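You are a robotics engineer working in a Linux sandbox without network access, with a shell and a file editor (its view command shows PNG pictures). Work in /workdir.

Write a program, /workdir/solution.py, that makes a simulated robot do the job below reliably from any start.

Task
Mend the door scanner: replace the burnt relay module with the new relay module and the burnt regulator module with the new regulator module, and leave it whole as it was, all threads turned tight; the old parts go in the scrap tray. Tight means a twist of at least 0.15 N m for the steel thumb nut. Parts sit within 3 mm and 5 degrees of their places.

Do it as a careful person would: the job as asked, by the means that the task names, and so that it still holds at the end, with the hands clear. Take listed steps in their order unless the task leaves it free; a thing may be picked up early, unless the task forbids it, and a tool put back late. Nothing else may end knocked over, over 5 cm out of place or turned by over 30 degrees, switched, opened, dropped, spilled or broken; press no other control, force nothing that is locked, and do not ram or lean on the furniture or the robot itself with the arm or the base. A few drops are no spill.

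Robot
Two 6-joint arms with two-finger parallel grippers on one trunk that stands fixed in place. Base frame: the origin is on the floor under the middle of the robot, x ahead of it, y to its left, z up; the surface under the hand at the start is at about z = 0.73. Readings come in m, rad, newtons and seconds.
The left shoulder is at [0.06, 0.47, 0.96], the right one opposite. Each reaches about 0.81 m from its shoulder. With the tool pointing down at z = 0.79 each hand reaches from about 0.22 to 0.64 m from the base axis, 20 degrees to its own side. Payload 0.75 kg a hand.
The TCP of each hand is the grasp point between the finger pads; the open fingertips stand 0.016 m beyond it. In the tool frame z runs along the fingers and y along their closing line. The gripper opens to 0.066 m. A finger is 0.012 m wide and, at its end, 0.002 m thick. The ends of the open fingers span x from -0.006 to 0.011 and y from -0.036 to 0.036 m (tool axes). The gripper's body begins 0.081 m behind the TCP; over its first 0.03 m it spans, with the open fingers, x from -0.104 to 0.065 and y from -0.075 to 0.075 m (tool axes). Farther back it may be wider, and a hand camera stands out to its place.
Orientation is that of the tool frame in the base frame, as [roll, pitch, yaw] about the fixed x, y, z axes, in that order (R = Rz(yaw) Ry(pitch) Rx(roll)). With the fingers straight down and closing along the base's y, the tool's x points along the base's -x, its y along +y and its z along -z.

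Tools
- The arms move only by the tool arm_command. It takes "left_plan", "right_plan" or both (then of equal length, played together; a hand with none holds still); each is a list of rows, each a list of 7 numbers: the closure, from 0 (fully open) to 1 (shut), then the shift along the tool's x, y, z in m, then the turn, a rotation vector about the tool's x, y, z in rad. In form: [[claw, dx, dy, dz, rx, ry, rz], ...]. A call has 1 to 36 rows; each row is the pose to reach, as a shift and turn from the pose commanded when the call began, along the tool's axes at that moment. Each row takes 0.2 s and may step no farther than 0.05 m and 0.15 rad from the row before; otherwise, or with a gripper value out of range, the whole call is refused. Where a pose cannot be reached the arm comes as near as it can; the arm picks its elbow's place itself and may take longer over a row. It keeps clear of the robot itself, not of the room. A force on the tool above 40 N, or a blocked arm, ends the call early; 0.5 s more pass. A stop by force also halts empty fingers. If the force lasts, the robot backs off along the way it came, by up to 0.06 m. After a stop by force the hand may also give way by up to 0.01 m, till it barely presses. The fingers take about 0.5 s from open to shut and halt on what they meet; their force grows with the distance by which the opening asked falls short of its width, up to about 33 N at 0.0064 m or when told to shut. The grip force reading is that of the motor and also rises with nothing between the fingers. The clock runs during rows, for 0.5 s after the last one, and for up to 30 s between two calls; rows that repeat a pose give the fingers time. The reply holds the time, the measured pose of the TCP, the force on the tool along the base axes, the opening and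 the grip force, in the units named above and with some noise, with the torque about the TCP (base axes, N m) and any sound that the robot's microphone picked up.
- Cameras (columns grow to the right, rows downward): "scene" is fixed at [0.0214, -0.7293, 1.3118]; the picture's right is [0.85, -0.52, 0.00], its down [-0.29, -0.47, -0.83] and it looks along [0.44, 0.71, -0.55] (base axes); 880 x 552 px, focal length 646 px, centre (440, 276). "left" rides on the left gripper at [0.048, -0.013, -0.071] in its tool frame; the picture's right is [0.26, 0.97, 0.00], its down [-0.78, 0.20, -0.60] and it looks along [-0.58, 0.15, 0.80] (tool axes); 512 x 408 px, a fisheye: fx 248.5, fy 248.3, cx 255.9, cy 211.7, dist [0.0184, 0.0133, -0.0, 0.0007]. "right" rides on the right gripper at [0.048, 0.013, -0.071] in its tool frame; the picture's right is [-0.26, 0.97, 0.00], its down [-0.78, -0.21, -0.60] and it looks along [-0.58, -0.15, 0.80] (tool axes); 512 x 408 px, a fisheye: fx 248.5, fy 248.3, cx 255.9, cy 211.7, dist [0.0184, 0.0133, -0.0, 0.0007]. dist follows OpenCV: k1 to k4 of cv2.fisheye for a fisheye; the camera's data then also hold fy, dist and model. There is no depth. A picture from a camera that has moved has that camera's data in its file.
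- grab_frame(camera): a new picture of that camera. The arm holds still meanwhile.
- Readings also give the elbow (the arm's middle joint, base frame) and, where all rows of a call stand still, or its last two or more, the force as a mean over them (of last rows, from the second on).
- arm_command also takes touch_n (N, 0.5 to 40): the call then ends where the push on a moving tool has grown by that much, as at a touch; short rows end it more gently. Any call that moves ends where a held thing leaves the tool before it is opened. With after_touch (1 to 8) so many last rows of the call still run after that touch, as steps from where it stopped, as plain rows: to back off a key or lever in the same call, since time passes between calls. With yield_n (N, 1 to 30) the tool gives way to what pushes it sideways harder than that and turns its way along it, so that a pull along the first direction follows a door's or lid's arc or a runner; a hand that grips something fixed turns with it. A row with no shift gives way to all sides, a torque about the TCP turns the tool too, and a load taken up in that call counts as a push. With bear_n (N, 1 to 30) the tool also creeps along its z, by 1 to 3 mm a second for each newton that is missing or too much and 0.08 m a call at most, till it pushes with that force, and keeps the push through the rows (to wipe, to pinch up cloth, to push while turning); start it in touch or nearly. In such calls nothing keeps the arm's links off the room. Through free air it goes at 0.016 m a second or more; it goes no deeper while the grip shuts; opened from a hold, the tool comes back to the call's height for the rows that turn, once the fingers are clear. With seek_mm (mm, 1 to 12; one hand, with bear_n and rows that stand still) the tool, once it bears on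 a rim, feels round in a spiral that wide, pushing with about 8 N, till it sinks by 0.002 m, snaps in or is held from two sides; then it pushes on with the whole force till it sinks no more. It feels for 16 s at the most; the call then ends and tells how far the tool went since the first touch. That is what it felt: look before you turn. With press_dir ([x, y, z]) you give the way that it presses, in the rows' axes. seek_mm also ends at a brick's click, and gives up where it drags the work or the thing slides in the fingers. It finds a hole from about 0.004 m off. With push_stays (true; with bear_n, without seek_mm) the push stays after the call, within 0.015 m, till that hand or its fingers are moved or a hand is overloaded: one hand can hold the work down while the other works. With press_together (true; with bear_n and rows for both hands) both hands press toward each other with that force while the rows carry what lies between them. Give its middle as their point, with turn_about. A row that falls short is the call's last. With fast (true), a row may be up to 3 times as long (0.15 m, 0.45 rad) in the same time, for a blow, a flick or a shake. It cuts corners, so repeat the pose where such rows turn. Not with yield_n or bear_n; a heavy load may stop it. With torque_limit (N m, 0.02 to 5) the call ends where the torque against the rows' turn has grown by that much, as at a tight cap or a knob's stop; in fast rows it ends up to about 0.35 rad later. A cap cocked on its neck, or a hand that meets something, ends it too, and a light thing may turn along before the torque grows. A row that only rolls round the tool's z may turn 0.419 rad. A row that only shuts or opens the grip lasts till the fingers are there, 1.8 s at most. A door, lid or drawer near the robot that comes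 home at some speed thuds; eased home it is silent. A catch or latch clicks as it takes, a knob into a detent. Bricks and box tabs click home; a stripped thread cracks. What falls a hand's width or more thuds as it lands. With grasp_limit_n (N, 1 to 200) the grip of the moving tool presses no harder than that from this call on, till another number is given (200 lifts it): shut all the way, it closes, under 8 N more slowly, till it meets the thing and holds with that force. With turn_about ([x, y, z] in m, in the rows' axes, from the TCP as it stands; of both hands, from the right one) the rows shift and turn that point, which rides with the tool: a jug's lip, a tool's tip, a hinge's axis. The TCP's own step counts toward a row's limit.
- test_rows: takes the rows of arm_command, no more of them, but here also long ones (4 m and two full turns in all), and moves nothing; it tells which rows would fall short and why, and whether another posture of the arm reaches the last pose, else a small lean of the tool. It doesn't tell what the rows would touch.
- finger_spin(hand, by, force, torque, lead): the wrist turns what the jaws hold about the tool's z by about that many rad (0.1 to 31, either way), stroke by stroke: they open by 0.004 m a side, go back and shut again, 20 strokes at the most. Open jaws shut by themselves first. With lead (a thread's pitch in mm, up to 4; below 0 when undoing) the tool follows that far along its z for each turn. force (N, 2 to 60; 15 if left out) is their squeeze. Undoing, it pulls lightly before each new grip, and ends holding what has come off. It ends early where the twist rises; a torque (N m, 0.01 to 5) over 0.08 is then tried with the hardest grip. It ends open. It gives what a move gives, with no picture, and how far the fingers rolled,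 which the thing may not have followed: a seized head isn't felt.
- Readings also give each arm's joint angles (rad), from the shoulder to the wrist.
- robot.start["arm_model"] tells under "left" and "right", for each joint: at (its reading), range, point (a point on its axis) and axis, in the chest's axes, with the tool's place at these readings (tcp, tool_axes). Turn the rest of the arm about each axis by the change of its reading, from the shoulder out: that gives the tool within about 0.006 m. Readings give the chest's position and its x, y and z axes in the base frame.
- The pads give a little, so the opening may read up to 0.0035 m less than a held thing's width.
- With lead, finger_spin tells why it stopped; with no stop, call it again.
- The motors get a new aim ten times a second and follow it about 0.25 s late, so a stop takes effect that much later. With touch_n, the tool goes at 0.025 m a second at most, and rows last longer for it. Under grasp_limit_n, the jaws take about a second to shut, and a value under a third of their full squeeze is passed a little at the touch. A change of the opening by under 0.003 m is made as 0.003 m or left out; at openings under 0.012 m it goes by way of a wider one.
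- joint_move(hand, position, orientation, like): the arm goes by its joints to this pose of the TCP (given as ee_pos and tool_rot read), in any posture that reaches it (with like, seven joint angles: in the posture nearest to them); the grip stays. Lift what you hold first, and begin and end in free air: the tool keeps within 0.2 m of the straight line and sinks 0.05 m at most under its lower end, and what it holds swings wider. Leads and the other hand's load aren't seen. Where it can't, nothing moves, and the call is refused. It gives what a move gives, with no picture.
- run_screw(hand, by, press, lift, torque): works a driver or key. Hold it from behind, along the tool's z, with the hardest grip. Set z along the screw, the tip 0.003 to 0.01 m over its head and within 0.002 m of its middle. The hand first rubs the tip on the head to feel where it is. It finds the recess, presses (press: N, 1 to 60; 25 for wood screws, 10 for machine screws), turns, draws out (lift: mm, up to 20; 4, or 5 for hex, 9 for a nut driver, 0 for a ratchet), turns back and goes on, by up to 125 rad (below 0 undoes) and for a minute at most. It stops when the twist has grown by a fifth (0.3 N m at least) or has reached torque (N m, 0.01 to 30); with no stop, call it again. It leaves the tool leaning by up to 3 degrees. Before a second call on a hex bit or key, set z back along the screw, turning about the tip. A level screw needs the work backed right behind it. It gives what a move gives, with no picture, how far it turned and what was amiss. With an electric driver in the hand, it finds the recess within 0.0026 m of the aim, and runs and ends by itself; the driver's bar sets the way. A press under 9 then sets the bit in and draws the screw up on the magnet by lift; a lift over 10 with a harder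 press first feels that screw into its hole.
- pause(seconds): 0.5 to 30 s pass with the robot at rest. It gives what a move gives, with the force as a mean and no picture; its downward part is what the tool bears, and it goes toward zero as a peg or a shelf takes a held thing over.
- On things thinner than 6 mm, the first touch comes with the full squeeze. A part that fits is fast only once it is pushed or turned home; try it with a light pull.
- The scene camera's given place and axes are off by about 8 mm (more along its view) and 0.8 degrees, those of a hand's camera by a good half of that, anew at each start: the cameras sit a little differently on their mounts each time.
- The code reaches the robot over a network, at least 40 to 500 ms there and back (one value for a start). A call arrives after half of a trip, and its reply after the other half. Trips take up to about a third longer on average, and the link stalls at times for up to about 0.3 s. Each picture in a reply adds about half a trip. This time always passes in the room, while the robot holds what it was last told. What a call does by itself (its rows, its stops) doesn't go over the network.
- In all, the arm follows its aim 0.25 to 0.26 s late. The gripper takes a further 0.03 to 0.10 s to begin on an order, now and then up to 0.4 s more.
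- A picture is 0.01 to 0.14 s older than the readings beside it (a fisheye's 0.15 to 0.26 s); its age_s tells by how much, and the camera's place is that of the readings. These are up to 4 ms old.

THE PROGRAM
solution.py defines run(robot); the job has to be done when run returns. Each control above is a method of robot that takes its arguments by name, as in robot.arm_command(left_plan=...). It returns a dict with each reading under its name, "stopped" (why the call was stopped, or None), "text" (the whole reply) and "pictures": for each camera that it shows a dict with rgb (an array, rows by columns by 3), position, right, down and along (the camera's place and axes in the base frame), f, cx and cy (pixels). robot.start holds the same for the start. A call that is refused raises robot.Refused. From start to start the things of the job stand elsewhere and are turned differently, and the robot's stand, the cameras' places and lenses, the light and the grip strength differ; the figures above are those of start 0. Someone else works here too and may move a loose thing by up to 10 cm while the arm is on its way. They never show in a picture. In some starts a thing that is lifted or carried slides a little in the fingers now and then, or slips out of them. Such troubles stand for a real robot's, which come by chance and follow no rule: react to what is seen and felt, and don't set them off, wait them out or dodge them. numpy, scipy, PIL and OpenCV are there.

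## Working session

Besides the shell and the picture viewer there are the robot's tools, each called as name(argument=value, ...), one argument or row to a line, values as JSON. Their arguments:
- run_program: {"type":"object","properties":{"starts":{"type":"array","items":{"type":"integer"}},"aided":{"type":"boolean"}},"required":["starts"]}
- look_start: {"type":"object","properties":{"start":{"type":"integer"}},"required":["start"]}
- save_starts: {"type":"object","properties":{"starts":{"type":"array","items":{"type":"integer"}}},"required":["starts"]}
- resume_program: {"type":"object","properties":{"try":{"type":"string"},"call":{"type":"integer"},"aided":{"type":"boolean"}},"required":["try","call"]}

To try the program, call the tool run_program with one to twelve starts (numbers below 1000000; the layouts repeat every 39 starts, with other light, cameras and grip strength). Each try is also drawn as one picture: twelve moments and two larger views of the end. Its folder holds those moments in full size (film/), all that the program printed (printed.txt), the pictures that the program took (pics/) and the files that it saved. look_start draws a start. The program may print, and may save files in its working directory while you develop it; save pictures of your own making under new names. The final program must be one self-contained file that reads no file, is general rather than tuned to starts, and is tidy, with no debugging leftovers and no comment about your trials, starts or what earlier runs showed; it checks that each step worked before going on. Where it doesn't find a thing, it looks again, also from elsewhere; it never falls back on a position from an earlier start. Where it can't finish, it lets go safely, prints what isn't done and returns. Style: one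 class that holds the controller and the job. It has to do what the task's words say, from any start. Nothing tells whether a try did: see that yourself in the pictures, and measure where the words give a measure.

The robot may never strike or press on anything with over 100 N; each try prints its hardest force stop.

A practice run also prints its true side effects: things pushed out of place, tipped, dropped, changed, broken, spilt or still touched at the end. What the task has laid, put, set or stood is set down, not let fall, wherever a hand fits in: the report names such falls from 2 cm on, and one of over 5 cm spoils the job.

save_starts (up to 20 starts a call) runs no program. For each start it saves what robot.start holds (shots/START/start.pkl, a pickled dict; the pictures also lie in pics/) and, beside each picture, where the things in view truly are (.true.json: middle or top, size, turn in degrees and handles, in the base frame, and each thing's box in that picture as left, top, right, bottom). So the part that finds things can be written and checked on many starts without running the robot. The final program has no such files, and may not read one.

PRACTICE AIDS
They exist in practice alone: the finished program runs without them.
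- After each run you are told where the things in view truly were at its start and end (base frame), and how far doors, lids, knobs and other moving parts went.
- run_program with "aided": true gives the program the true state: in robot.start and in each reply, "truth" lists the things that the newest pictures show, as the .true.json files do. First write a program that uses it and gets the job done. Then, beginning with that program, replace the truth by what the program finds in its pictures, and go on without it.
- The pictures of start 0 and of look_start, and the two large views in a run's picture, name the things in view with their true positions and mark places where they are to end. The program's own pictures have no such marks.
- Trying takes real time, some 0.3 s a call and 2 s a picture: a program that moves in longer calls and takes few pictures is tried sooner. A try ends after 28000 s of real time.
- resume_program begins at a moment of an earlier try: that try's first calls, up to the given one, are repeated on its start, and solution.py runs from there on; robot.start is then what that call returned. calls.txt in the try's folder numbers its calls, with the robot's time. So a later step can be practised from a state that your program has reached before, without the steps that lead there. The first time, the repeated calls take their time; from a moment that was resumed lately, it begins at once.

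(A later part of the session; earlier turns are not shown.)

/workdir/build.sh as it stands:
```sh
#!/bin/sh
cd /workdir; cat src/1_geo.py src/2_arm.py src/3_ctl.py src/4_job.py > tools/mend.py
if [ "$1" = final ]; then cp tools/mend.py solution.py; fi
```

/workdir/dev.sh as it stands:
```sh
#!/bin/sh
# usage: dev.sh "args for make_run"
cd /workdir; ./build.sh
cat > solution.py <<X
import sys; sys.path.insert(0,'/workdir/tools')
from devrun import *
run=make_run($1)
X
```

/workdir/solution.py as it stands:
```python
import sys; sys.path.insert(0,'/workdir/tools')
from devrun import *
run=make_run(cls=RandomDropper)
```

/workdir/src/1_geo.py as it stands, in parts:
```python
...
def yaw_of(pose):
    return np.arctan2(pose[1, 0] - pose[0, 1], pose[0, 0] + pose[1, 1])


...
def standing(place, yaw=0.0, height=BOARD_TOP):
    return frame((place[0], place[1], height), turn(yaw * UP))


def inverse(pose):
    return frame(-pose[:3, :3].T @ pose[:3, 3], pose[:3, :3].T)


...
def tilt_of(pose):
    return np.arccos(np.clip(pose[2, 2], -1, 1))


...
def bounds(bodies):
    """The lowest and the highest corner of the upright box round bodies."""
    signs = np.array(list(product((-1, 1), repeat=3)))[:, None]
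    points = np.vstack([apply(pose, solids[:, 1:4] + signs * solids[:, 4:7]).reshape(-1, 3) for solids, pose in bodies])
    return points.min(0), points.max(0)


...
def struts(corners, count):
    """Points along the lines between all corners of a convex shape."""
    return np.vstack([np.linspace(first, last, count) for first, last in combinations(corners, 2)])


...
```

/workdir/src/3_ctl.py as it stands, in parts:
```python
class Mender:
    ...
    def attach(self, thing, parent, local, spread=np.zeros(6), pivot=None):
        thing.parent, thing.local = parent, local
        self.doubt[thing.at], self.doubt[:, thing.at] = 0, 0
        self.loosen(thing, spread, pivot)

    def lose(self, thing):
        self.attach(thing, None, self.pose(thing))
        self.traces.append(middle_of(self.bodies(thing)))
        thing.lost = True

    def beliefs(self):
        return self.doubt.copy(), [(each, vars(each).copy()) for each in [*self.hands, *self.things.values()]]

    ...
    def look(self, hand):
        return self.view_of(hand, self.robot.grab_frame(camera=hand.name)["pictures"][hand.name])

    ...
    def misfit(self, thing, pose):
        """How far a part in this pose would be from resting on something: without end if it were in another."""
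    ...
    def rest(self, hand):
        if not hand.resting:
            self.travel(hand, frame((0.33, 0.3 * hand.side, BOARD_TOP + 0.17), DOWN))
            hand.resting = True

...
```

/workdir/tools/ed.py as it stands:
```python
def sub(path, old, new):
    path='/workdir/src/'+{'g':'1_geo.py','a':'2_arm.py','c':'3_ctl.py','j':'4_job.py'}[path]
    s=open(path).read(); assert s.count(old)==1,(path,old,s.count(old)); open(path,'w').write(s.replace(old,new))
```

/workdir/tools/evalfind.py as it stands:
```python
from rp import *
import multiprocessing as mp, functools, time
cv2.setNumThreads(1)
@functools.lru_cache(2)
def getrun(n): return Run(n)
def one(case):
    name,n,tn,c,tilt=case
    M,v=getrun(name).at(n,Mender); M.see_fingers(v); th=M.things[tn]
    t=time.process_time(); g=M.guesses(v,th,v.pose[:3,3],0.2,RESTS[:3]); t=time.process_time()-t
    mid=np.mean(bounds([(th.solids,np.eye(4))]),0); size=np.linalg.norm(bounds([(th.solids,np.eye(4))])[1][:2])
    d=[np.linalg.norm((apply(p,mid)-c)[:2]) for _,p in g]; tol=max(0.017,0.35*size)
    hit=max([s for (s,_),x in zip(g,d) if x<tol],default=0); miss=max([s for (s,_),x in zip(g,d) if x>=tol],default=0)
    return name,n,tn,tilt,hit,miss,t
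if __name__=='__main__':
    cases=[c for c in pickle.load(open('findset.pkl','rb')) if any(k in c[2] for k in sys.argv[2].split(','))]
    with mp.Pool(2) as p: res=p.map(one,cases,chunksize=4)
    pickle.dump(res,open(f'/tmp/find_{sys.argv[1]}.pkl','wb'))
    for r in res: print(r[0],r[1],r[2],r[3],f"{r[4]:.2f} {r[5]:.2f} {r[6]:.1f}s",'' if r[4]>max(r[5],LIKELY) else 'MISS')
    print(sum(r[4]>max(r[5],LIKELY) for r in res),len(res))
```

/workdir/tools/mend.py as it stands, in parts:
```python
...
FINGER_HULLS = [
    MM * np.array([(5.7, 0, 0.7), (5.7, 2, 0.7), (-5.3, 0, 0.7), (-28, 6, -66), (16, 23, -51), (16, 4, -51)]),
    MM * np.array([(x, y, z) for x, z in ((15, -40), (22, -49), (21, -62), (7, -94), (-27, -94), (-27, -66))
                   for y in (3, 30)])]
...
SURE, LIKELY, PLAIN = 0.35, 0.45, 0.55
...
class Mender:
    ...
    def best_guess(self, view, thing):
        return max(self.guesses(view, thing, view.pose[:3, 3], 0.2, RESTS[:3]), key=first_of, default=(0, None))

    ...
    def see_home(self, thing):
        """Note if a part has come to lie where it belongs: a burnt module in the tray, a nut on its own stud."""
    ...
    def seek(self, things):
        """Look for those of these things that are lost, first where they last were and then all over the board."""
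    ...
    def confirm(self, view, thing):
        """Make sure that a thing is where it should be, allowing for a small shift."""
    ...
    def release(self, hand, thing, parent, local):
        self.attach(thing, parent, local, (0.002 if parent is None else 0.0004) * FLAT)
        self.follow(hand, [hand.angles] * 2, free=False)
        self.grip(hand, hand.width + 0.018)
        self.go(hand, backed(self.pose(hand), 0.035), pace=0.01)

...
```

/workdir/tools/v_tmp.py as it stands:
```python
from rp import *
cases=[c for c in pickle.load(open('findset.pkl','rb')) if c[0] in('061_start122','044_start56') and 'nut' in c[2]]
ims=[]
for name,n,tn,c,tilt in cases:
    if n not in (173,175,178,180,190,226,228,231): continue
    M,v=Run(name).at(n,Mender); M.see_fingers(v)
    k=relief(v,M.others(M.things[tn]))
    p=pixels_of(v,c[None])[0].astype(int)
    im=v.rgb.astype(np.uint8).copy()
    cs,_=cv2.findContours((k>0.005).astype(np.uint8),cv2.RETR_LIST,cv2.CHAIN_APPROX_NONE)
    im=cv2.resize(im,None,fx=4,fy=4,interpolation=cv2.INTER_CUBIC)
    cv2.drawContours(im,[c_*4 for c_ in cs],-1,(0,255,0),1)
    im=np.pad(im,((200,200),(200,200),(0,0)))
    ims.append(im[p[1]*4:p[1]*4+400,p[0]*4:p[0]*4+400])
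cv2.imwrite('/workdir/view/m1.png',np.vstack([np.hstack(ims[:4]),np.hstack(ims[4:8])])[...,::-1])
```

View /workdir/view/m1.png

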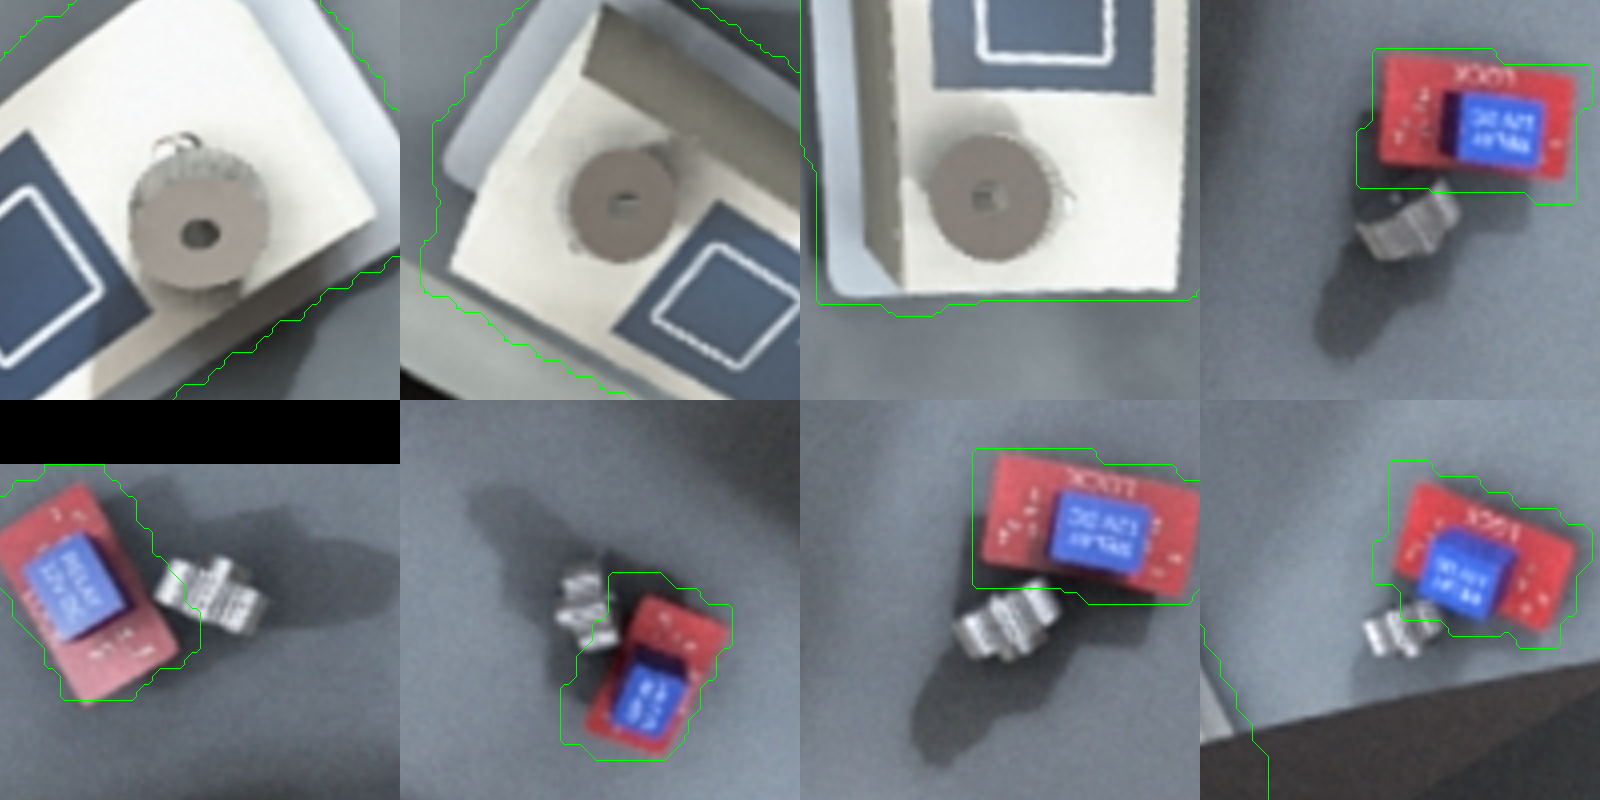

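```bash
cd /workdir/tools && rm v_tmp.py && cat > /tmp/e2.py <<'E'
from ed import sub
sub('g','''import os; THR = float(os.environ.get("THR", 0.005))
''','')
sub('g','level + THR)','level + 0.005)')
sub('j','''        """Look for a lost thing round about under a view, and then more closely where it seems to be."""
        score, pose = self.best_guess(view, thing)
        if score > LIKELY and thing.mouth:
''','''        """Look for a lost thing round about under a view, and then more closely where it seems to be.

        The more often the search has failed, the less likeness it takes for a closer look.
        """
        score, pose = self.best_guess(view, thing)
        if score > LIKELY - 0.05 * self.setbacks and thing.mouth:
''')
sub('j','''                score = np.average(scores, weights=(2, 2, 1, 1)) - 10 * self.misfit(thing, self.pose(thing))
                trials.append((score, self.beliefs()))
''','''                score = np.average(scores, weights=(2, 2, 1, 1)) - 10 * self.misfit(thing, self.pose(thing))
                trials.append((score + DIM * self.scrapped(thing, self.pose(thing)), self.beliefs()))
''')
sub('j','''        in_tray = inverse(self.pose(self.tray)) @ self.pose(thing)
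        on_stud = tilt_of(on_scanner) < 0.2 and np.all(np.abs(on_scanner[:3, 3]) < (0.003, 0.003, 0.009))
        if thing.name.startswith("burnt") and np.all(np.abs(bounds([(thing.solids, in_tray)])) < (0.053, 0.078, 0.045)):
            self.attach(thing, self.tray, in_tray)
''','''        on_stud = tilt_of(on_scanner) < 0.2 and np.all(np.abs(on_scanner[:3, 3]) < (0.003, 0.003, 0.009))
        if self.scrapped(thing, self.pose(thing)):
            self.attach(thing, self.tray, inverse(self.pose(self.tray)) @ self.pose(thing))
''')
sub('c','''    def loosen(self, thing, spread, pivot=None):''','''    def scrapped(self, thing, pose):
        """Whether a thing is a burnt module and in this pose would lie in the tray."""
        corners = bounds([(thing.solids, inverse(self.pose(self.tray)) @ pose)])
        return thing.name.startswith("burnt") and np.all(np.abs(corners) < (0.053, 0.078, 0.055))

    def loosen(self, thing, spread, pivot=None):''')
sub('c','''        found = [(score, pose) for score, pose in found if not thing.mouth or self.misfit(thing, pose) < 0.02]
''','''        found = [(score + DIM * self.scrapped(thing, pose), pose) for score, pose in found
                 if not thing.mouth or self.misfit(thing, pose) < 0.02]
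''')
sub('a','''SURE, LIKELY, PLAIN = 0.35, 0.45, 0.55
''','''SURE, LIKELY, PLAIN = 0.35, 0.45, 0.55
# How much worse a burnt module matches in the shade of the tray
DIM = 0.15
''')
sub('j','''        pose = self.pose(thing)
        if tilt_of(place) < 0.05:
            self.release(hand, thing, None, standing(pose[:3, 3], yaw_of(pose), place[2, 3]))
            self.see_home(thing)
            if thing.parent is None:
                self.confirm(self.look(hand), thing)
        else:
            self.release(hand, thing, None, pose)
            self.rest(hand)
            self.lose(thing)
            self.seek([thing])
''','''        pose, upright = self.pose(thing), tilt_of(place) < 0.05
        self.release(hand, thing, None, standing(pose[:3, 3], yaw_of(pose), place[2, 3]) if upright else pose)
        self.see_home(thing)
        if thing.parent is None and upright:
            self.confirm(self.look(hand), thing)
        elif thing.parent is None:
            self.rest(hand)
            self.lose(thing)
            self.seek([thing])
''')
E
../py /tmp/e2.py && cd .. && ./build.sh && grep -n "guesses burnt\|inspect\|trial\|Trouble" runs/061_start120/trace.txt | head -70
```

```text
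37:#44 inspect new relay (416.2,157.1,1.6|-106.0,t0)
41:#48   trial 0.87 0.96 r0.83 r0.86 misfit 1.0 (416.1,157.1,1.0|-105.9,t0)
42:#48   trial 0.86 0.96 r0.83 r0.86 misfit 1.0 (415.9,157.0,1.1|-105.9,t0)
43:#48   trial 0.84 0.72 r0.81 r0.79 misfit 0.4 (416.5,158.8,1.3|74.0,t14)
44:#48   trial 0.76 0.45 r0.77 r0.78 misfit 1.9 (417.4,159.9,4.4|74.4,t27)
46:#48   trial 0.96 0.89 r0.83 r0.86 misfit 1.1 (416.5,156.9,1.2|-105.9,t0)
47:#48   trial 0.96 0.89 r0.83 r0.86 misfit 1.1 (416.5,156.9,1.2|-105.9,t0)
48:#48   trial 0.72 0.92 r0.81 r0.80 misfit 0.2 (416.8,158.1,1.8|74.1,t14)
49:#48   trial 0.72 0.92 r0.81 r0.80 misfit 0.2 (416.9,158.1,1.8|74.1,t14)
50:#48 inspected new relay True (416.5,156.9,1.2|-105.9,t0) None err[-2.5  2.9  1.1] dyaw 0.1 tilt 0
56:#55 inspect new regulator (265.8,308.6,0.2|-9.7,t1)
60:#59   trial 0.90 0.85 r0.67 r0.59 misfit 1.0 (265.4,308.6,1.1|-9.7,t0)
61:#59   trial 0.68 0.71 r0.65 r0.57 misfit 1.8 (264.4,306.1,0.7|-9.9,t8)
62:#59   trial 0.67 0.58 r0.40 r0.38 misfit 0.7 (265.2,308.3,1.6|170.3,t3)
63:#59   trial 0.47 0.30 r0.52 r0.27 misfit 9.4 (262.1,302.5,-1.3|165.1,t29)
65:#59   trial 0.87 0.91 r0.67 r0.59 misfit 1.3 (265.3,308.1,1.3|-9.8,t1)
66:#59   trial 0.45 0.58 r0.47 r0.41 misfit 8.1 (266.3,312.4,-0.6|-7.3,t24)
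67:#59   trial 0.55 0.74 r0.42 r0.38 misfit 0.3 (265.4,308.4,1.4|170.6,t4)
68:#59   trial 0.35 0.23 r0.37 r0.39 misfit 3.8 (255.5,310.1,1.5|-17.1,t38)
69:#59 inspected new regulator True (265.3,308.1,1.3|-9.8,t1) None err[-4.8  1.1  1.3] dyaw 0.2 tilt 0
211:Trouble: the coil board was DROPPED
217:#342 inspect coil board (372.2,-3.2,39.7|-1.2,t1)
221:#349   trial 0.49 0.85 r0.47 r0.67 misfit 0.0 (371.6,-3.1,39.7|-1.2,t0)
222:#349   trial 0.49 0.86 r0.47 r0.67 misfit 0.0 (371.7,-3.1,39.7|-1.2,t0)
223:#349   trial 0.19 0.48 r0.08 r0.30 misfit 0.0 (389.6,-5.4,31.4|-1.1,t68)
224:#349   trial 0.02 0.00 r0.24 r0.00 misfit 17.7 (209.8,-148.3,29.8|0.7,t94)
226:#349   trial 0.83 0.49 r0.47 r0.66 misfit 0.0 (371.6,-3.1,39.7|-1.2,t0)
227:#349   trial 0.83 0.48 r0.47 r0.67 misfit 0.0 (371.7,-3.1,39.7|-1.2,t0)
228:#349   trial 0.82 0.49 r0.47 r0.67 misfit 0.0 (371.6,-3.1,39.7|-1.2,t0)
229:#349   trial 0.82 0.47 r0.47 r0.67 misfit 0.0 (371.6,-3.1,39.7|-1.2,t0)
230:#349 inspected coil board True (371.7,-3.1,39.7|-1.2,t0) None err[-1.3  1.9  0.7] dyaw 0.8 tilt 0
280:Trouble: the burnt relay was DROPPED
286:#458 guesses burnt relay 6.5s 0.74(313.6,-127.6,15.4|12.8,t101) 0.69(313.0,-127.5,12.5|-167.7,t98) 0.39(181.7,-69.1,0.2|-133.0,t0) 0.38(181.7,-69.0,0.3|46.5,t1)
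287:#458 inspect burnt relay (313.6,-127.6,15.4|12.8,t101)
290:#462   guesses burnt relay 6.7s 0.60(313.6,-126.8,15.3|13.1,t103) 0.41(315.5,-129.5,17.0|-168.1,t98) 0.36(337.7,-134.5,5.5|13.5,t45) 0.35(340.0,-135.1,7.0|-171.3,t49)
291:#462   trial 0.68 0.69 r0.53 r0.75 misfit 0.1 (313.6,-126.9,15.3|12.5,t104)
292:#462   trial 0.34 0.18 r0.52 r0.56 misfit 5.8 (316.1,-130.6,20.1|-168.5,t98)
293:#462   trial 0.18 0.29 r0.54 r0.62 misfit 0.4 (336.6,-137.1,5.1|12.3,t46)
294:#462   trial 0.16 0.20 r0.26 r0.48 misfit 0.6 (328.1,-125.3,6.5|-173.8,t52)
295:#462   guesses burnt relay 6.8s 0.71(314.1,-127.0,14.5|9.6,t103) 0.63(314.1,-127.0,14.6|-169.8,t103) 0.58(315.6,-126.8,9.0|12.2,t49) 0.57(316.5,-126.6,6.0|-167.7,t48)
296:#462   trial 0.68 0.68 r0.53 r0.75 misfit 0.1 (313.6,-126.9,15.2|12.1,t104)
297:#462   trial 0.49 0.29 r0.49 r0.74 misfit 0.3 (313.7,-126.9,15.2|-168.1,t103)
298:#462   trial 0.51 0.02 r0.51 r0.64 misfit 4.0 (315.4,-126.6,9.2|12.1,t49)
299:#462   trial 0.51 0.13 r0.53 r0.68 misfit 3.8 (315.6,-126.6,8.6|-167.9,t49)
300:#462 inspected burnt relay True (313.6,-126.9,15.3|12.5,t104) None err[0.9 3.5 0.5] dyaw 1.5 tilt 103
309:Trouble: the right hand was stopped: stopped in row 2 (right hand): the force on the tool passed its limit at 45 N (the readings are from after the stop); the commanded pose is now the measured one
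329:#533   guesses burnt relay 5.8s 0.22(333.0,-284.1,9.3|90.6,t27) 0.20(477.4,-152.7,57.1|-90.0,t0) 0.18(464.6,-142.3,94.0|0.3,t179) 0.17(333.0,-284.9,8.7|-89.7,t27)
331:#535   guesses burnt relay 6.0s 0.35(197.1,-342.2,0.5|0.3,t1) 0.35(197.1,-342.1,0.6|-179.7,t0) 0.33(186.1,-158.4,0.6|-105.5,t0) 0.32(186.3,-157.9,0.7|74.3,t0)
333:#538   guesses burnt relay 6.0s 0.31(202.0,-464.6,0.9|-179.8,t1) 0.29(193.2,-457.5,22.5|-100.1,t179) 0.29(201.9,-464.6,0.9|0.3,t0) 0.28(484.2,-95.8,53.6|-89.6,t2)
335:#541   guesses burnt relay 5.5s 0.38(197.4,-54.5,0.6|0.4,t0) 0.36(197.6,-54.7,0.8|-179.9,t0) 0.34(197.5,-36.6,1.5|0.2,t0) 0.28(201.5,-63.8,25.6|-75.0,t180)
337:#544   guesses burnt relay 6.0s 0.64(337.4,-282.8,5.5|93.4,t27) 0.40(196.9,-61.3,2.7|180.0,t0) 0.39(333.0,-283.3,4.7|-87.6,t27) 0.39(196.9,-61.4,2.7|-0.1,t0)
338:#544   inspect burnt relay (337.4,-282.8,5.5|93.4,t27)
341:#548     guesses burnt relay 5.3s 0.25(346.3,-282.8,16.6|-90.8,t6) 0.23(338.1,-282.4,27.5|-87.0,t32) 0.20(336.2,-289.5,8.5|-89.1,t46) 0.19(336.7,-290.5,7.2|90.5,t47)
342:#548     trial 0.21 0.03 r0.31 r0.33 misfit 11.3 (346.3,-282.5,17.6|-88.5,t6)
343:#548     trial 0.06 0.30 r0.32 r0.67 misfit 14.8 (339.4,-276.3,23.3|-86.4,t35)
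344:#548     trial 0.12 0.27 r0.33 r0.67 misfit 0.0 (337.0,-285.4,8.7|-86.5,t48)
345:#548     trial 0.18 0.36 r0.32 r0.68 misfit 0.0 (336.9,-286.0,8.5|92.9,t48)
346:#548     guesses burnt relay 4.8s 0.47(336.1,-283.7,3.0|-86.7,t27) 0.46(336.5,-283.9,4.8|90.5,t28) 0.17(310.5,-263.3,38.9|68.6,t178) 0.17(375.6,-263.2,-1.6|-179.1,t1)
347:#548     trial 0.30 0.09 r0.32 r0.68 misfit 0.0 (336.8,-282.4,6.1|-86.4,t28)
348:#548     trial 0.28 0.13 r0.32 r0.66 misfit 0.0 (336.8,-283.1,6.7|90.7,t29)
349:#548     trial 0.20 0.14 r0.06 r0.15 misfit 1.8 (310.5,-263.3,38.9|68.6,t178)
350:#548     trial 0.09 0.06 r0.17 r0.24 misfit 1.7 (375.6,-263.2,-1.6|-179.1,t1)
351:#548   inspected burnt relay False (332.7,-285.1,8.5|90.5,t27) None err[-1.4 -0.6  3.1] dyaw -2.5 tilt 51
353:#551   guesses burnt relay 5.6s 0.29(279.7,98.5,56.0|24.3,t179) 0.28(271.0,314.9,14.2|167.2,t94) 0.27(270.2,315.0,14.9|-14.9,t94) 0.27(279.6,99.2,53.1|-164.9,t180)
355:#554   guesses burnt relay 5.9s 0.18(337.6,-290.9,12.0|89.9,t95) 0.13(337.1,-289.9,13.5|-90.0,t94) 0.13(333.2,-285.1,8.8|90.8,t27) 0.12(333.0,-285.3,8.4|-89.4,t27)
357:#557   guesses burnt relay 5.5s 0.30(386.4,49.4,50.7|-10.9,t172) 0.25(383.2,17.9,51.2|64.8,t177) 0.22(385.9,17.2,50.9|-75.1,t179) 0.21(386.5,50.4,53.6|-167.6,t179)
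359:#560   guesses burnt relay 6.6s 0.20(372.8,25.5,17.7|-1.4,t0) 0.18(492.9,-147.1,61.1|89.9,t1) 0.18(373.7,25.7,17.2|179.5,t0) 0.16(491.8,-146.8,61.0|-90.0,t1)
361:#563   guesses burnt relay 5.6s 0.36(183.5,86.3,0.3|-179.7,t1) 0.32(183.2,86.5,0.9|0.2,t0) 0.30(395.0,154.9,27.9|-104.6,t1) 0.26(185.4,83.4,25.5|-29.1,t180)
363:#566   guesses burnt relay 5.2s 0.49(332.1,-284.3,4.1|93.7,t26) 0.41(331.9,-284.6,5.1|-87.3,t27) 0.34(183.8,-96.5,-0.4|179.9,t2) 0.31(183.7,-96.3,0.5|0.7,t0)
364:#566   inspect burnt relay (332.1,-284.3,4.1|93.7,t26)
```

```bash
cd /workdir/tools && cat > /tmp/e3.py <<'E'
from ed import sub
sub('a','struts(FINGER_HULLS[1][::2] + [0, 0.027, 0], 3)','struts(FINGER_HULLS[1], 5)')
E
../py /tmp/e3.py && cd .. && ./build.sh && cd tools && (OMP_NUM_THREADS=1 timeout 570 ../py evalfind.py m5b relay,regulator > /tmp/m5b.txt; cat /tmp/m5b.txt)
```

```text
034_start18 32 new relay 107 0.85 0.41 4.1s 
034_start18 84 new relay 51 0.88 0.25 4.2s 
038_start42 502 burnt regulator 100 0.61 0.44 7.1s 
038_start42 538 burnt regulator 0 0.80 0.24 4.5s 
038_start53 47 new regulator 21 0.84 0.27 6.4s 
038_start55 32 new relay 27 0.73 0.35 4.2s 
038_start57 32 new relay 107 0.86 0.34 4.2s 
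038_start57 117 new relay 51 0.87 0.21 4.3s 
038_start57 494 burnt relay 0 0.51 0.33 4.7s 
038_start57 501 burnt relay 0 0.00 0.36 4.7s MISS
038_start57 504 burnt relay 0 0.00 0.32 4.7s MISS
038_start57 511 burnt relay 0 0.56 0.38 5.0s 
038_start57 522 burnt relay 0 0.63 0.55 4.3s 
044_start55 32 new relay 27 0.73 0.33 4.2s 
044_start55 601 new regulator 115 0.68 0.16 8.7s 
044_start55 635 new regulator 115 0.85 0.19 7.8s 
044_start55 664 new regulator 100 0.62 0.24 10.6s 
044_start57 32 new relay 107 0.85 0.34 5.3s 
044_start57 86 new relay 51 0.86 0.20 5.4s 
044_start57 471 burnt relay 0 0.49 0.31 5.4s 
044_start57 473 burnt relay 0 0.00 0.36 5.8s MISS
044_start57 476 burnt relay 0 0.00 0.33 5.9s MISS
044_start57 483 burnt relay 0 0.56 0.31 5.7s 
044_start57 519 burnt relay 0 0.62 0.29 5.5s 
044_start57 525 burnt relay 0 0.82 0.35 5.6s 
044_start57 533 burnt relay 0 0.64 0.32 5.6s 
044_start57 543 burnt relay 0 0.79 0.33 5.5s 
049_start92 48 new regulator 21 0.63 0.37 7.0s 
055_start108 506 new regulator 100 0.55 0.39 11.0s 
061_start116 487 new relay 117 0.54 0.22 5.3s 
061_start116 520 new relay 51 0.92 0.28 4.8s 
061_start117 518 burnt regulator 0 0.73 0.39 7.8s 
061_start118 427 burnt relay 0 0.52 0.35 5.6s 
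061_start119 460 burnt relay 0 0.00 0.38 5.1s MISS
061_start120 458 burnt relay 103 0.74 0.39 5.2s 
061_start120 533 burnt relay 51 0.41 0.30 5.0s MISS
061_start120 535 burnt relay 51 0.49 0.37 5.3s 
061_start120 538 burnt relay 51 0.34 0.31 5.5s MISS
061_start120 544 burnt relay 51 0.79 0.40 5.3s 
061_start120 554 burnt relay 51 0.33 0.29 5.1s MISS
061_start123 518 burnt relay 9 0.00 0.41 5.6s MISS
32 41
```

```bash
cd /workdir && ./dev.sh "" && awk 'length>120' tools/mend.py | wc -l
```

```text
0
```

run_program(
  starts=[124,125,126,127,128,129,130,131,132,133,134,135],
  aided=true,
)

```text
start 124: the program ran to its end; ended at 1494 s after 986 calls; force stops 0; side effects: none; picture: runs/062_start124/film.png
truly, at the start (base frame, m): scanner cover middle [0.469, -0.115, 0.774], turned -90.0 degrees; new relay module middle [0.432, 0.072, 0.753], turned -132.0 degrees; new regulator module middle [0.384, 0.198, 0.753], turned 136.0 degrees; steel thumb nut middle [0.469, -0.049, 0.808], turned -90.0 degrees; steel thumb nut middle [0.469, -0.181, 0.808], turned -90.0 degrees; door scrap top [0.379, -0.415, 0.745], turned -90.0 degrees; scanner back plate middle [0.469, -0.115, 0.776], turned -90.0 degrees; grey project board middle [0.456, -0.115, 0.735], turned -90.0 degrees; scrap tray middle [0.379, -0.415, 0.755], turned -90.0 degrees; leaflet middle [0.736, -0.117, 0.863], turned -90.0 degrees
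truly, at the end (base frame, m): scanner cover middle [0.468, -0.112, 0.774], turned -91.0 degrees; steel thumb nut middle [0.47, -0.046, 0.808], turned -100.0 degrees; burnt relay module middle [0.379, -0.381, 0.757], turned -91.0 degrees; burnt regulator module middle [0.38, -0.446, 0.757], turned -90.0 degrees; door scrap top [0.379, -0.415, 0.745], turned -90.0 degrees; scrap tray middle [0.379, -0.415, 0.755], turned -90.0 degrees; scanner back plate middle [0.469, -0.112, 0.776], turned -91.0 degrees; grey project board middle [0.456, -0.115, 0.735], turned -90.0 degrees; blue plug middle [0.474, 0.642, 0.736], turned 90.0 degrees; leaflet middle [0.736, -0.117, 0.863], turned -90.0 degrees
SUMMARY
#657 Trouble: the cover has slipped out of the fingers
#986 The scanner is mended.
END calls 986 time 1494.0 cpu 132.64602602699998

start 125: the program ran to its end; ended at 1402 s after 917 calls; force stops 0; side effects: none; picture: runs/062_start125/film.png
truly, at the start (base frame, m): scanner cover middle [0.468, 0.035, 0.774], turned -90.0 degrees; new relay module middle [0.401, 0.176, 0.753], turned -148.0 degrees; new regulator module middle [0.363, 0.35, 0.753], turned 128.0 degrees; steel thumb nut middle [0.468, 0.101, 0.808], turned -90.0 degrees; steel thumb nut middle [0.468, -0.031, 0.808], turned -90.0 degrees; door scrap top [0.379, -0.265, 0.745], turned -90.0 degrees; scrap tray middle [0.379, -0.265, 0.755], turned -90.0 degrees; scanner back plate middle [0.468, 0.035, 0.776], turned -90.0 degrees; grey project board middle [0.456, 0.035, 0.735], turned -90.0 degrees
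truly, at the end (base frame, m): scanner cover middle [0.468, 0.035, 0.774], turned -90.0 degrees; steel thumb nut middle [0.468, 0.102, 0.808], turned -116.0 degrees; steel thumb nut middle [0.469, -0.03, 0.808], turned -43.0 degrees; burnt relay module middle [0.378, -0.231, 0.757], turned -91.0 degrees; burnt regulator module middle [0.377, -0.297, 0.757], turned -90.0 degrees; door scrap top [0.378, -0.265, 0.745], turned -90.0 degrees; scrap tray middle [0.378, -0.265, 0.755], turned -90.0 degrees; scanner back plate middle [0.468, 0.036, 0.776], turned -90.0 degrees; grey project board middle [0.456, 0.035, 0.735], turned -90.0 degrees
SUMMARY
#917 The scanner is mended.
END calls 917 time 1401.5 cpu 109.44132769699999

start 126: the program ran to its end; ended at 1484 s after 920 calls; force stops 0; side effects: none; picture: runs/062_start126/film.png
truly, at the start (base frame, m): scanner cover middle [0.468, 0.035, 0.774], turned -90.0 degrees; new relay module middle [0.361, 0.226, 0.753], turned -101.0 degrees; new regulator module middle [0.328, 0.349, 0.753], turned -108.0 degrees; steel thumb nut middle [0.468, 0.101, 0.808], turned -90.0 degrees; steel thumb nut middle [0.468, -0.031, 0.808], turned -90.0 degrees; door scrap top [0.379, -0.265, 0.745], turned -90.0 degrees; scrap tray middle [0.379, -0.265, 0.755], turned -90.0 degrees; scanner back plate middle [0.468, 0.035, 0.776], turned -90.0 degrees; grey project board middle [0.456, 0.035, 0.735], turned -90.0 degrees
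truly, at the end (base frame, m): scanner cover middle [0.464, 0.041, 0.774], turned -90.0 degrees; steel thumb nut middle [0.463, 0.108, 0.808], turned -96.0 degrees; steel thumb nut middle [0.463, -0.024, 0.808], turned -45.0 degrees; burnt relay module middle [0.381, -0.229, 0.757], turned -91.0 degrees; burnt regulator module middle [0.382, -0.294, 0.757], turned -90.0 degrees; door scrap top [0.379, -0.265, 0.745], turned -90.0 degrees; scrap tray middle [0.379, -0.265, 0.755], turned -90.0 degrees; scanner back plate middle [0.463, 0.042, 0.776], turned -90.0 degrees; grey project board middle [0.456, 0.035, 0.735], turned -90.0 degrees
SUMMARY
#920 The scanner is mended.
END calls 920 time 1484.0 cpu 159.342904134

start 127: the program ran to its end; ended at 1497 s after 938 calls; force stops 0; side effects: none; picture: runs/062_start127/film.png
truly, at the start (base frame, m): scanner cover middle [0.468, 0.035, 0.774], turned -90.0 degrees; new relay module middle [0.311, 0.102, 0.753], turned 43.0 degrees; new regulator module middle [0.332, 0.304, 0.753], turned 107.0 degrees; steel thumb nut middle [0.468, 0.101, 0.808], turned -90.0 degrees; steel thumb nut middle [0.468, -0.031, 0.808], turned -90.0 degrees; door scrap top [0.379, -0.265, 0.745], turned -90.0 degrees; scrap tray middle [0.379, -0.265, 0.755], turned -90.0 degrees; scanner back plate middle [0.468, 0.035, 0.776], turned -90.0 degrees; grey project board middle [0.456, 0.035, 0.735], turned -90.0 degrees
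truly, at the end (base frame, m): scanner cover middle [0.467, 0.036, 0.774], turned -90.0 degrees; steel thumb nut middle [0.466, 0.102, 0.808], turned -92.0 degrees; steel thumb nut middle [0.466, -0.03, 0.808], turned -34.0 degrees; burnt relay module middle [0.38, -0.232, 0.757], turned -90.0 degrees; burnt regulator module middle [0.381, -0.296, 0.757], turned -90.0 degrees; door scrap top [0.379, -0.265, 0.745], turned -90.0 degrees; scrap tray middle [0.379, -0.265, 0.755], turned -90.0 degrees; scanner back plate middle [0.466, 0.036, 0.776], turned -90.0 degrees; grey project board middle [0.456, 0.035, 0.735], turned -90.0 degrees
SUMMARY
#306 Trouble: the right nut has slipped out of the fingers
#938 The scanner is mended.
END calls 938 time 1497.3 cpu 150.42125052999998

start 128: the program ran to its end; ended at 1515 s after 894 calls; force stops 0; side effects: none; picture: runs/062_start128/film.png
truly, at the start (base frame, m): scanner cover middle [0.418, -0.015, 0.774], turned -90.0 degrees; new relay module middle [0.418, 0.171, 0.753], turned 101.0 degrees; new regulator module middle [0.375, 0.315, 0.753], turned -175.0 degrees; steel thumb nut middle [0.419, 0.051, 0.808], turned -90.0 degrees; steel thumb nut middle [0.419, -0.081, 0.808], turned -90.0 degrees; door scrap top [0.329, -0.315, 0.745], turned -90.0 degrees; scrap tray middle [0.329, -0.315, 0.755], turned -90.0 degrees; scanner back plate middle [0.418, -0.015, 0.776], turned -90.0 degrees; grey project board middle [0.406, -0.015, 0.735], turned -90.0 degrees; leaflet middle [0.68, -0.093, 0.863], turned -90.0 degrees
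truly, at the end (base frame, m): scanner cover middle [0.416, -0.016, 0.774], turned -89.0 degrees; steel thumb nut middle [0.416, 0.05, 0.808], turned -125.0 degrees; steel thumb nut middle [0.417, -0.082, 0.808], turned -34.0 degrees; burnt relay module middle [0.327, -0.283, 0.757], turned -90.0 degrees; burnt regulator module middle [0.326, -0.347, 0.757], turned -90.0 degrees; door scrap top [0.329, -0.315, 0.745], turned -90.0 degrees; scrap tray middle [0.329, -0.315, 0.755], turned -90.0 degrees; scanner back plate middle [0.416, -0.016, 0.776], turned -89.0 degrees; grey project board middle [0.406, -0.015, 0.735], turned -90.0 degrees; leaflet middle [0.68, -0.093, 0.863], turned -90.0 degrees
SUMMARY
#894 The scanner is mended.
END calls 894 time 1515.0 cpu 144.443625043

start 129: the program ran to its end; ended at 1680 s after 937 calls; force stops 0; side effects: none; picture: runs/062_start129/film.png
truly, at the start (base frame, m): scanner cover middle [0.418, -0.065, 0.774], turned -90.0 degrees; new relay module middle [0.264, 0.11, 0.753], turned -97.0 degrees; new regulator module middle [0.362, 0.181, 0.753], turned -107.0 degrees; steel thumb nut middle [0.418, 0.001, 0.808], turned -90.0 degrees; steel thumb nut middle [0.418, -0.131, 0.808], turned -90.0 degrees; door scrap top [0.329, -0.365, 0.745], turned -90.0 degrees; scanner back plate middle [0.418, -0.065, 0.776], turned -90.0 degrees; grey project board middle [0.406, -0.065, 0.735], turned -90.0 degrees; scrap tray middle [0.329, -0.365, 0.755], turned -90.0 degrees; leaflet middle [0.683, -0.066, 0.863], turned -90.0 degrees
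truly, at the end (base frame, m): scanner cover middle [0.421, -0.063, 0.774], turned -90.0 degrees; steel thumb nut middle [0.42, 0.004, 0.808], turned -141.0 degrees; steel thumb nut middle [0.421, -0.128, 0.808], turned -23.0 degrees; burnt relay module middle [0.328, -0.331, 0.757], turned -90.0 degrees; burnt regulator module middle [0.331, -0.396, 0.757], turned -90.0 degrees; door scrap top [0.329, -0.365, 0.745], turned -90.0 degrees; scrap tray middle [0.329, -0.365, 0.755], turned -90.0 degrees; scanner back plate middle [0.42, -0.062, 0.776], turned -90.0 degrees; grey project board middle [0.406, -0.065, 0.735], turned -90.0 degrees; leaflet middle [0.683, -0.066, 0.863], turned -90.0 degrees; blue plug middle [0.424, 0.692, 0.736], turned 90.0 degrees
SUMMARY
#937 The scanner is mended.
END calls 937 time 1680.1 cpu 114.148003954

start 130: the program ran to its end; ended at 1338 s after 866 calls; force stops 0; side effects: none; picture: runs/062_start130/film.png
truly, at the start (base frame, m): scanner cover middle [0.468, 0.035, 0.774], turned -90.0 degrees; new relay module middle [0.302, 0.186, 0.753], turned 91.0 degrees; new regulator module middle [0.375, 0.337, 0.753], turned 112.0 degrees; steel thumb nut middle [0.468, 0.101, 0.808], turned -90.0 degrees; steel thumb nut middle [0.468, -0.031, 0.808], turned -90.0 degrees; door scrap top [0.379, -0.265, 0.745], turned -90.0 degrees; scanner back plate middle [0.468, 0.035, 0.776], turned -90.0 degrees; scrap tray middle [0.379, -0.265, 0.755], turned -90.0 degrees; grey project board middle [0.456, 0.035, 0.735], turned -90.0 degrees; leaflet middle [0.733, 0.048, 0.863], turned -88.0 degrees
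truly, at the end (base frame, m): scanner cover middle [0.465, 0.035, 0.774], turned -90.0 degrees; steel thumb nut middle [0.464, 0.102, 0.808], turned -112.0 degrees; steel thumb nut middle [0.464, -0.03, 0.808], turned -49.0 degrees; burnt relay module middle [0.38, -0.232, 0.757], turned -90.0 degrees; burnt regulator module middle [0.378, -0.295, 0.757], turned -90.0 degrees; door scrap top [0.378, -0.265, 0.745], turned -90.0 degrees; scrap tray middle [0.378, -0.265, 0.755], turned -90.0 degrees; scanner back plate middle [0.464, 0.036, 0.776], turned -90.0 degrees; grey project board middle [0.456, 0.035, 0.735], turned -90.0 degrees
SUMMARY
#866 The scanner is mended.
END calls 866 time 1338.3 cpu 108.370616293

start 131: the program ran to its end; ended at 1477 s after 923 calls; force stops 0; side effects: none; picture: runs/062_start131/film.png
truly, at the start (base frame, m): scanner cover middle [0.468, 0.035, 0.774], turned -90.0 degrees; new relay module middle [0.306, 0.126, 0.753], turned 67.0 degrees; new regulator module middle [0.294, 0.31, 0.748], turned 170.0 degrees; steel thumb nut middle [0.468, 0.101, 0.808], turned -90.0 degrees; steel thumb nut middle [0.468, -0.031, 0.808], turned -90.0 degrees; door scrap top [0.379, -0.265, 0.745], turned -90.0 degrees; scrap tray middle [0.379, -0.265, 0.755], turned -90.0 degrees; scanner back plate middle [0.468, 0.035, 0.776], turned -90.0 degrees; grey project board middle [0.456, 0.035, 0.735], turned -90.0 degrees; leaflet middle [0.728, 0.042, 0.863], turned -90.0 degrees
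truly, at the end (base frame, m): scanner cover middle [0.466, 0.038, 0.774], turned -90.0 degrees; steel thumb nut middle [0.465, 0.104, 0.808], turned -111.0 degrees; steel thumb nut middle [0.466, -0.028, 0.808], turned -44.0 degrees; burnt relay module middle [0.377, -0.232, 0.757], turned -91.0 degrees; burnt regulator module middle [0.38, -0.296, 0.757], turned -90.0 degrees; door scrap top [0.378, -0.265, 0.745], turned -90.0 degrees; scrap tray middle [0.378, -0.265, 0.755], turned -90.0 degrees; scanner back plate middle [0.466, 0.038, 0.776], turned -90.0 degrees; grey project board middle [0.456, 0.035, 0.735], turned -90.0 degrees
SUMMARY
#923 The scanner is mended.
END calls 923 time 1477.3 cpu 129.614656204

start 132: the program ran to its end; ended at 1419 s after 944 calls; force stops 0; side effects: none; picture: runs/062_start132/film.png
truly, at the start (base frame, m): scanner cover middle [0.418, 0.035, 0.774], turned -90.0 degrees; new relay module middle [0.318, 0.171, 0.753], turned -76.0 degrees; new regulator module middle [0.29, 0.267, 0.753], turned 25.0 degrees; steel thumb nut middle [0.418, 0.101, 0.808], turned -90.0 degrees; steel thumb nut middle [0.418, -0.031, 0.808], turned -90.0 degrees; door scrap top [0.329, -0.265, 0.745], turned -90.0 degrees; scanner back plate middle [0.418, 0.035, 0.776], turned -90.0 degrees; grey project board middle [0.406, 0.035, 0.735], turned -90.0 degrees; scrap tray middle [0.329, -0.265, 0.755], turned -90.0 degrees; leaflet middle [0.686, 0.075, 0.863], turned -90.0 degrees
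truly, at the end (base frame, m): scanner cover middle [0.417, 0.035, 0.774], turned -90.0 degrees; steel thumb nut middle [0.418, 0.101, 0.808], turned -105.0 degrees; steel thumb nut middle [0.417, -0.031, 0.808], turned -4.0 degrees; burnt relay module middle [0.33, -0.23, 0.757], turned -90.0 degrees; burnt regulator module middle [0.329, -0.294, 0.757], turned -90.0 degrees; door scrap top [0.329, -0.265, 0.745], turned -90.0 degrees; scrap tray middle [0.329, -0.265, 0.755], turned -90.0 degrees; scanner back plate middle [0.417, 0.035, 0.776], turned -91.0 degrees; grey project board middle [0.406, 0.035, 0.735], turned -90.0 degrees; leaflet middle [0.686, 0.075, 0.863], turned -90.0 degrees
SUMMARY
#576 Trouble: the coil board has slipped out of the fingers
#944 The scanner is mended.
END calls 944 time 1418.5 cpu 157.35243051700002

start 133: the program ran to its end; ended at 1570 s after 991 calls; force stops 0; side effects: none; picture: runs/062_start133/film.png
truly, at the start (base frame, m): scanner cover middle [0.468, 0.035, 0.774], turned -90.0 degrees; new relay module middle [0.305, 0.194, 0.751], turned 166.0 degrees; new regulator module middle [0.381, 0.35, 0.753], turned -139.0 degrees; steel thumb nut middle [0.468, 0.101, 0.808], turned -90.0 degrees; steel thumb nut middle [0.469, -0.031, 0.808], turned -90.0 degrees; door scrap top [0.379, -0.265, 0.745], turned -90.0 degrees; scrap tray middle [0.379, -0.265, 0.755], turned -90.0 degrees; scanner back plate middle [0.468, 0.035, 0.776], turned -90.0 degrees; grey project board middle [0.456, 0.035, 0.735], turned -90.0 degrees; leaflet middle [0.726, 0.035, 0.863], turned -90.0 degrees
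truly, at the end (base frame, m): scanner cover middle [0.467, 0.039, 0.774], turned -91.0 degrees; steel thumb nut middle [0.467, 0.105, 0.808], turned -123.0 degrees; steel thumb nut middle [0.465, -0.027, 0.808], turned -43.0 degrees; burnt relay module middle [0.384, -0.23, 0.757], turned -91.0 degrees; burnt regulator module middle [0.382, -0.295, 0.757], turned -91.0 degrees; door scrap top [0.379, -0.265, 0.745], turned -90.0 degrees; scrap tray middle [0.379, -0.265, 0.755], turned -90.0 degrees; scanner back plate middle [0.466, 0.039, 0.776], turned -91.0 degrees; grey project board middle [0.456, 0.035, 0.735], turned -90.0 degrees
SUMMARY
#991 The scanner is mended.
END calls 991 time 1570.4 cpu 150.10266101099998

start 134: the program ran to its end; ended at 1804 s after 956 calls; force stops 0; side effects: none; picture: runs/062_start134/film.png
truly, at the start (base frame, m): scanner cover middle [0.468, 0.035, 0.774], turned -90.0 degrees; new relay module middle [0.463, 0.173, 0.753], turned -71.0 degrees; new regulator module middle [0.31, 0.309, 0.753], turned 107.0 degrees; steel thumb nut middle [0.468, 0.101, 0.808], turned -90.0 degrees; steel thumb nut middle [0.469, -0.031, 0.808], turned -90.0 degrees; door scrap top [0.379, -0.265, 0.745], turned -90.0 degrees; scanner back plate middle [0.468, 0.035, 0.776], turned -90.0 degrees; grey project board middle [0.456, 0.035, 0.735], turned -90.0 degrees; scrap tray middle [0.379, -0.265, 0.755], turned -90.0 degrees; leaflet middle [0.73, 0.061, 0.863], turned -90.0 degrees
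truly, at the end (base frame, m): scanner cover middle [0.468, 0.038, 0.774], turned -90.0 degrees; steel thumb nut middle [0.468, 0.104, 0.808], turned -114.0 degrees; steel thumb nut middle [0.468, -0.028, 0.808], turned -70.0 degrees; burnt relay module middle [0.381, -0.232, 0.757], turned -90.0 degrees; burnt regulator module middle [0.38, -0.295, 0.757], turned -90.0 degrees; door scrap top [0.379, -0.265, 0.745], turned -90.0 degrees; scrap tray middle [0.379, -0.265, 0.755], turned -90.0 degrees; scanner back plate middle [0.468, 0.038, 0.776], turned -90.0 degrees; grey project board middle [0.456, 0.035, 0.735], turned -90.0 degrees
SUMMARY
#956 The scanner is mended.
END calls 956 time 1803.8 cpu 165.64116575

start 135: the program ran to its end; ended at 1559 s after 948 calls; force stops 0; side effects: none; picture: runs/062_start135/film.png
truly, at the start (base frame, m): scanner cover middle [0.468, 0.035, 0.774], turned -90.0 degrees; new relay module middle [0.278, 0.16, 0.743], turned 76.0 degrees; new regulator module middle [0.425, 0.275, 0.753], turned 81.0 degrees; steel thumb nut middle [0.469, 0.101, 0.808], turned -90.0 degrees; steel thumb nut middle [0.469, -0.031, 0.808], turned -90.0 degrees; door scrap top [0.379, -0.265, 0.745], turned -90.0 degrees; scanner back plate middle [0.468, 0.035, 0.776], turned -90.0 degrees; grey project board middle [0.456, 0.035, 0.735], turned -90.0 degrees; scrap tray middle [0.379, -0.265, 0.755], turned -90.0 degrees; leaflet middle [0.726, 0.035, 0.863], turned -90.0 degrees
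truly, at the end (base frame, m): scanner cover middle [0.466, 0.035, 0.774], turned -91.0 degrees; steel thumb nut middle [0.466, 0.1, 0.808], turned -99.0 degrees; steel thumb nut middle [0.466, -0.032, 0.808], turned -45.0 degrees; burnt relay module middle [0.379, -0.229, 0.757], turned -90.0 degrees; burnt regulator module middle [0.381, -0.293, 0.757], turned -90.0 degrees; door scrap top [0.379, -0.265, 0.745], turned -90.0 degrees; scrap tray middle [0.379, -0.265, 0.755], turned -90.0 degrees; scanner back plate middle [0.466, 0.034, 0.776], turned -90.0 degrees; grey project board middle [0.456, 0.035, 0.735], turned -90.0 degrees
SUMMARY
#948 The scanner is mended.
END calls 948 time 1559.2 cpu 152.283264498
```

```bash
cd /workdir && cp -r src backup/src_062 && ./dev.sh "cls=RandomDropper"
```

```text
(no output)
```

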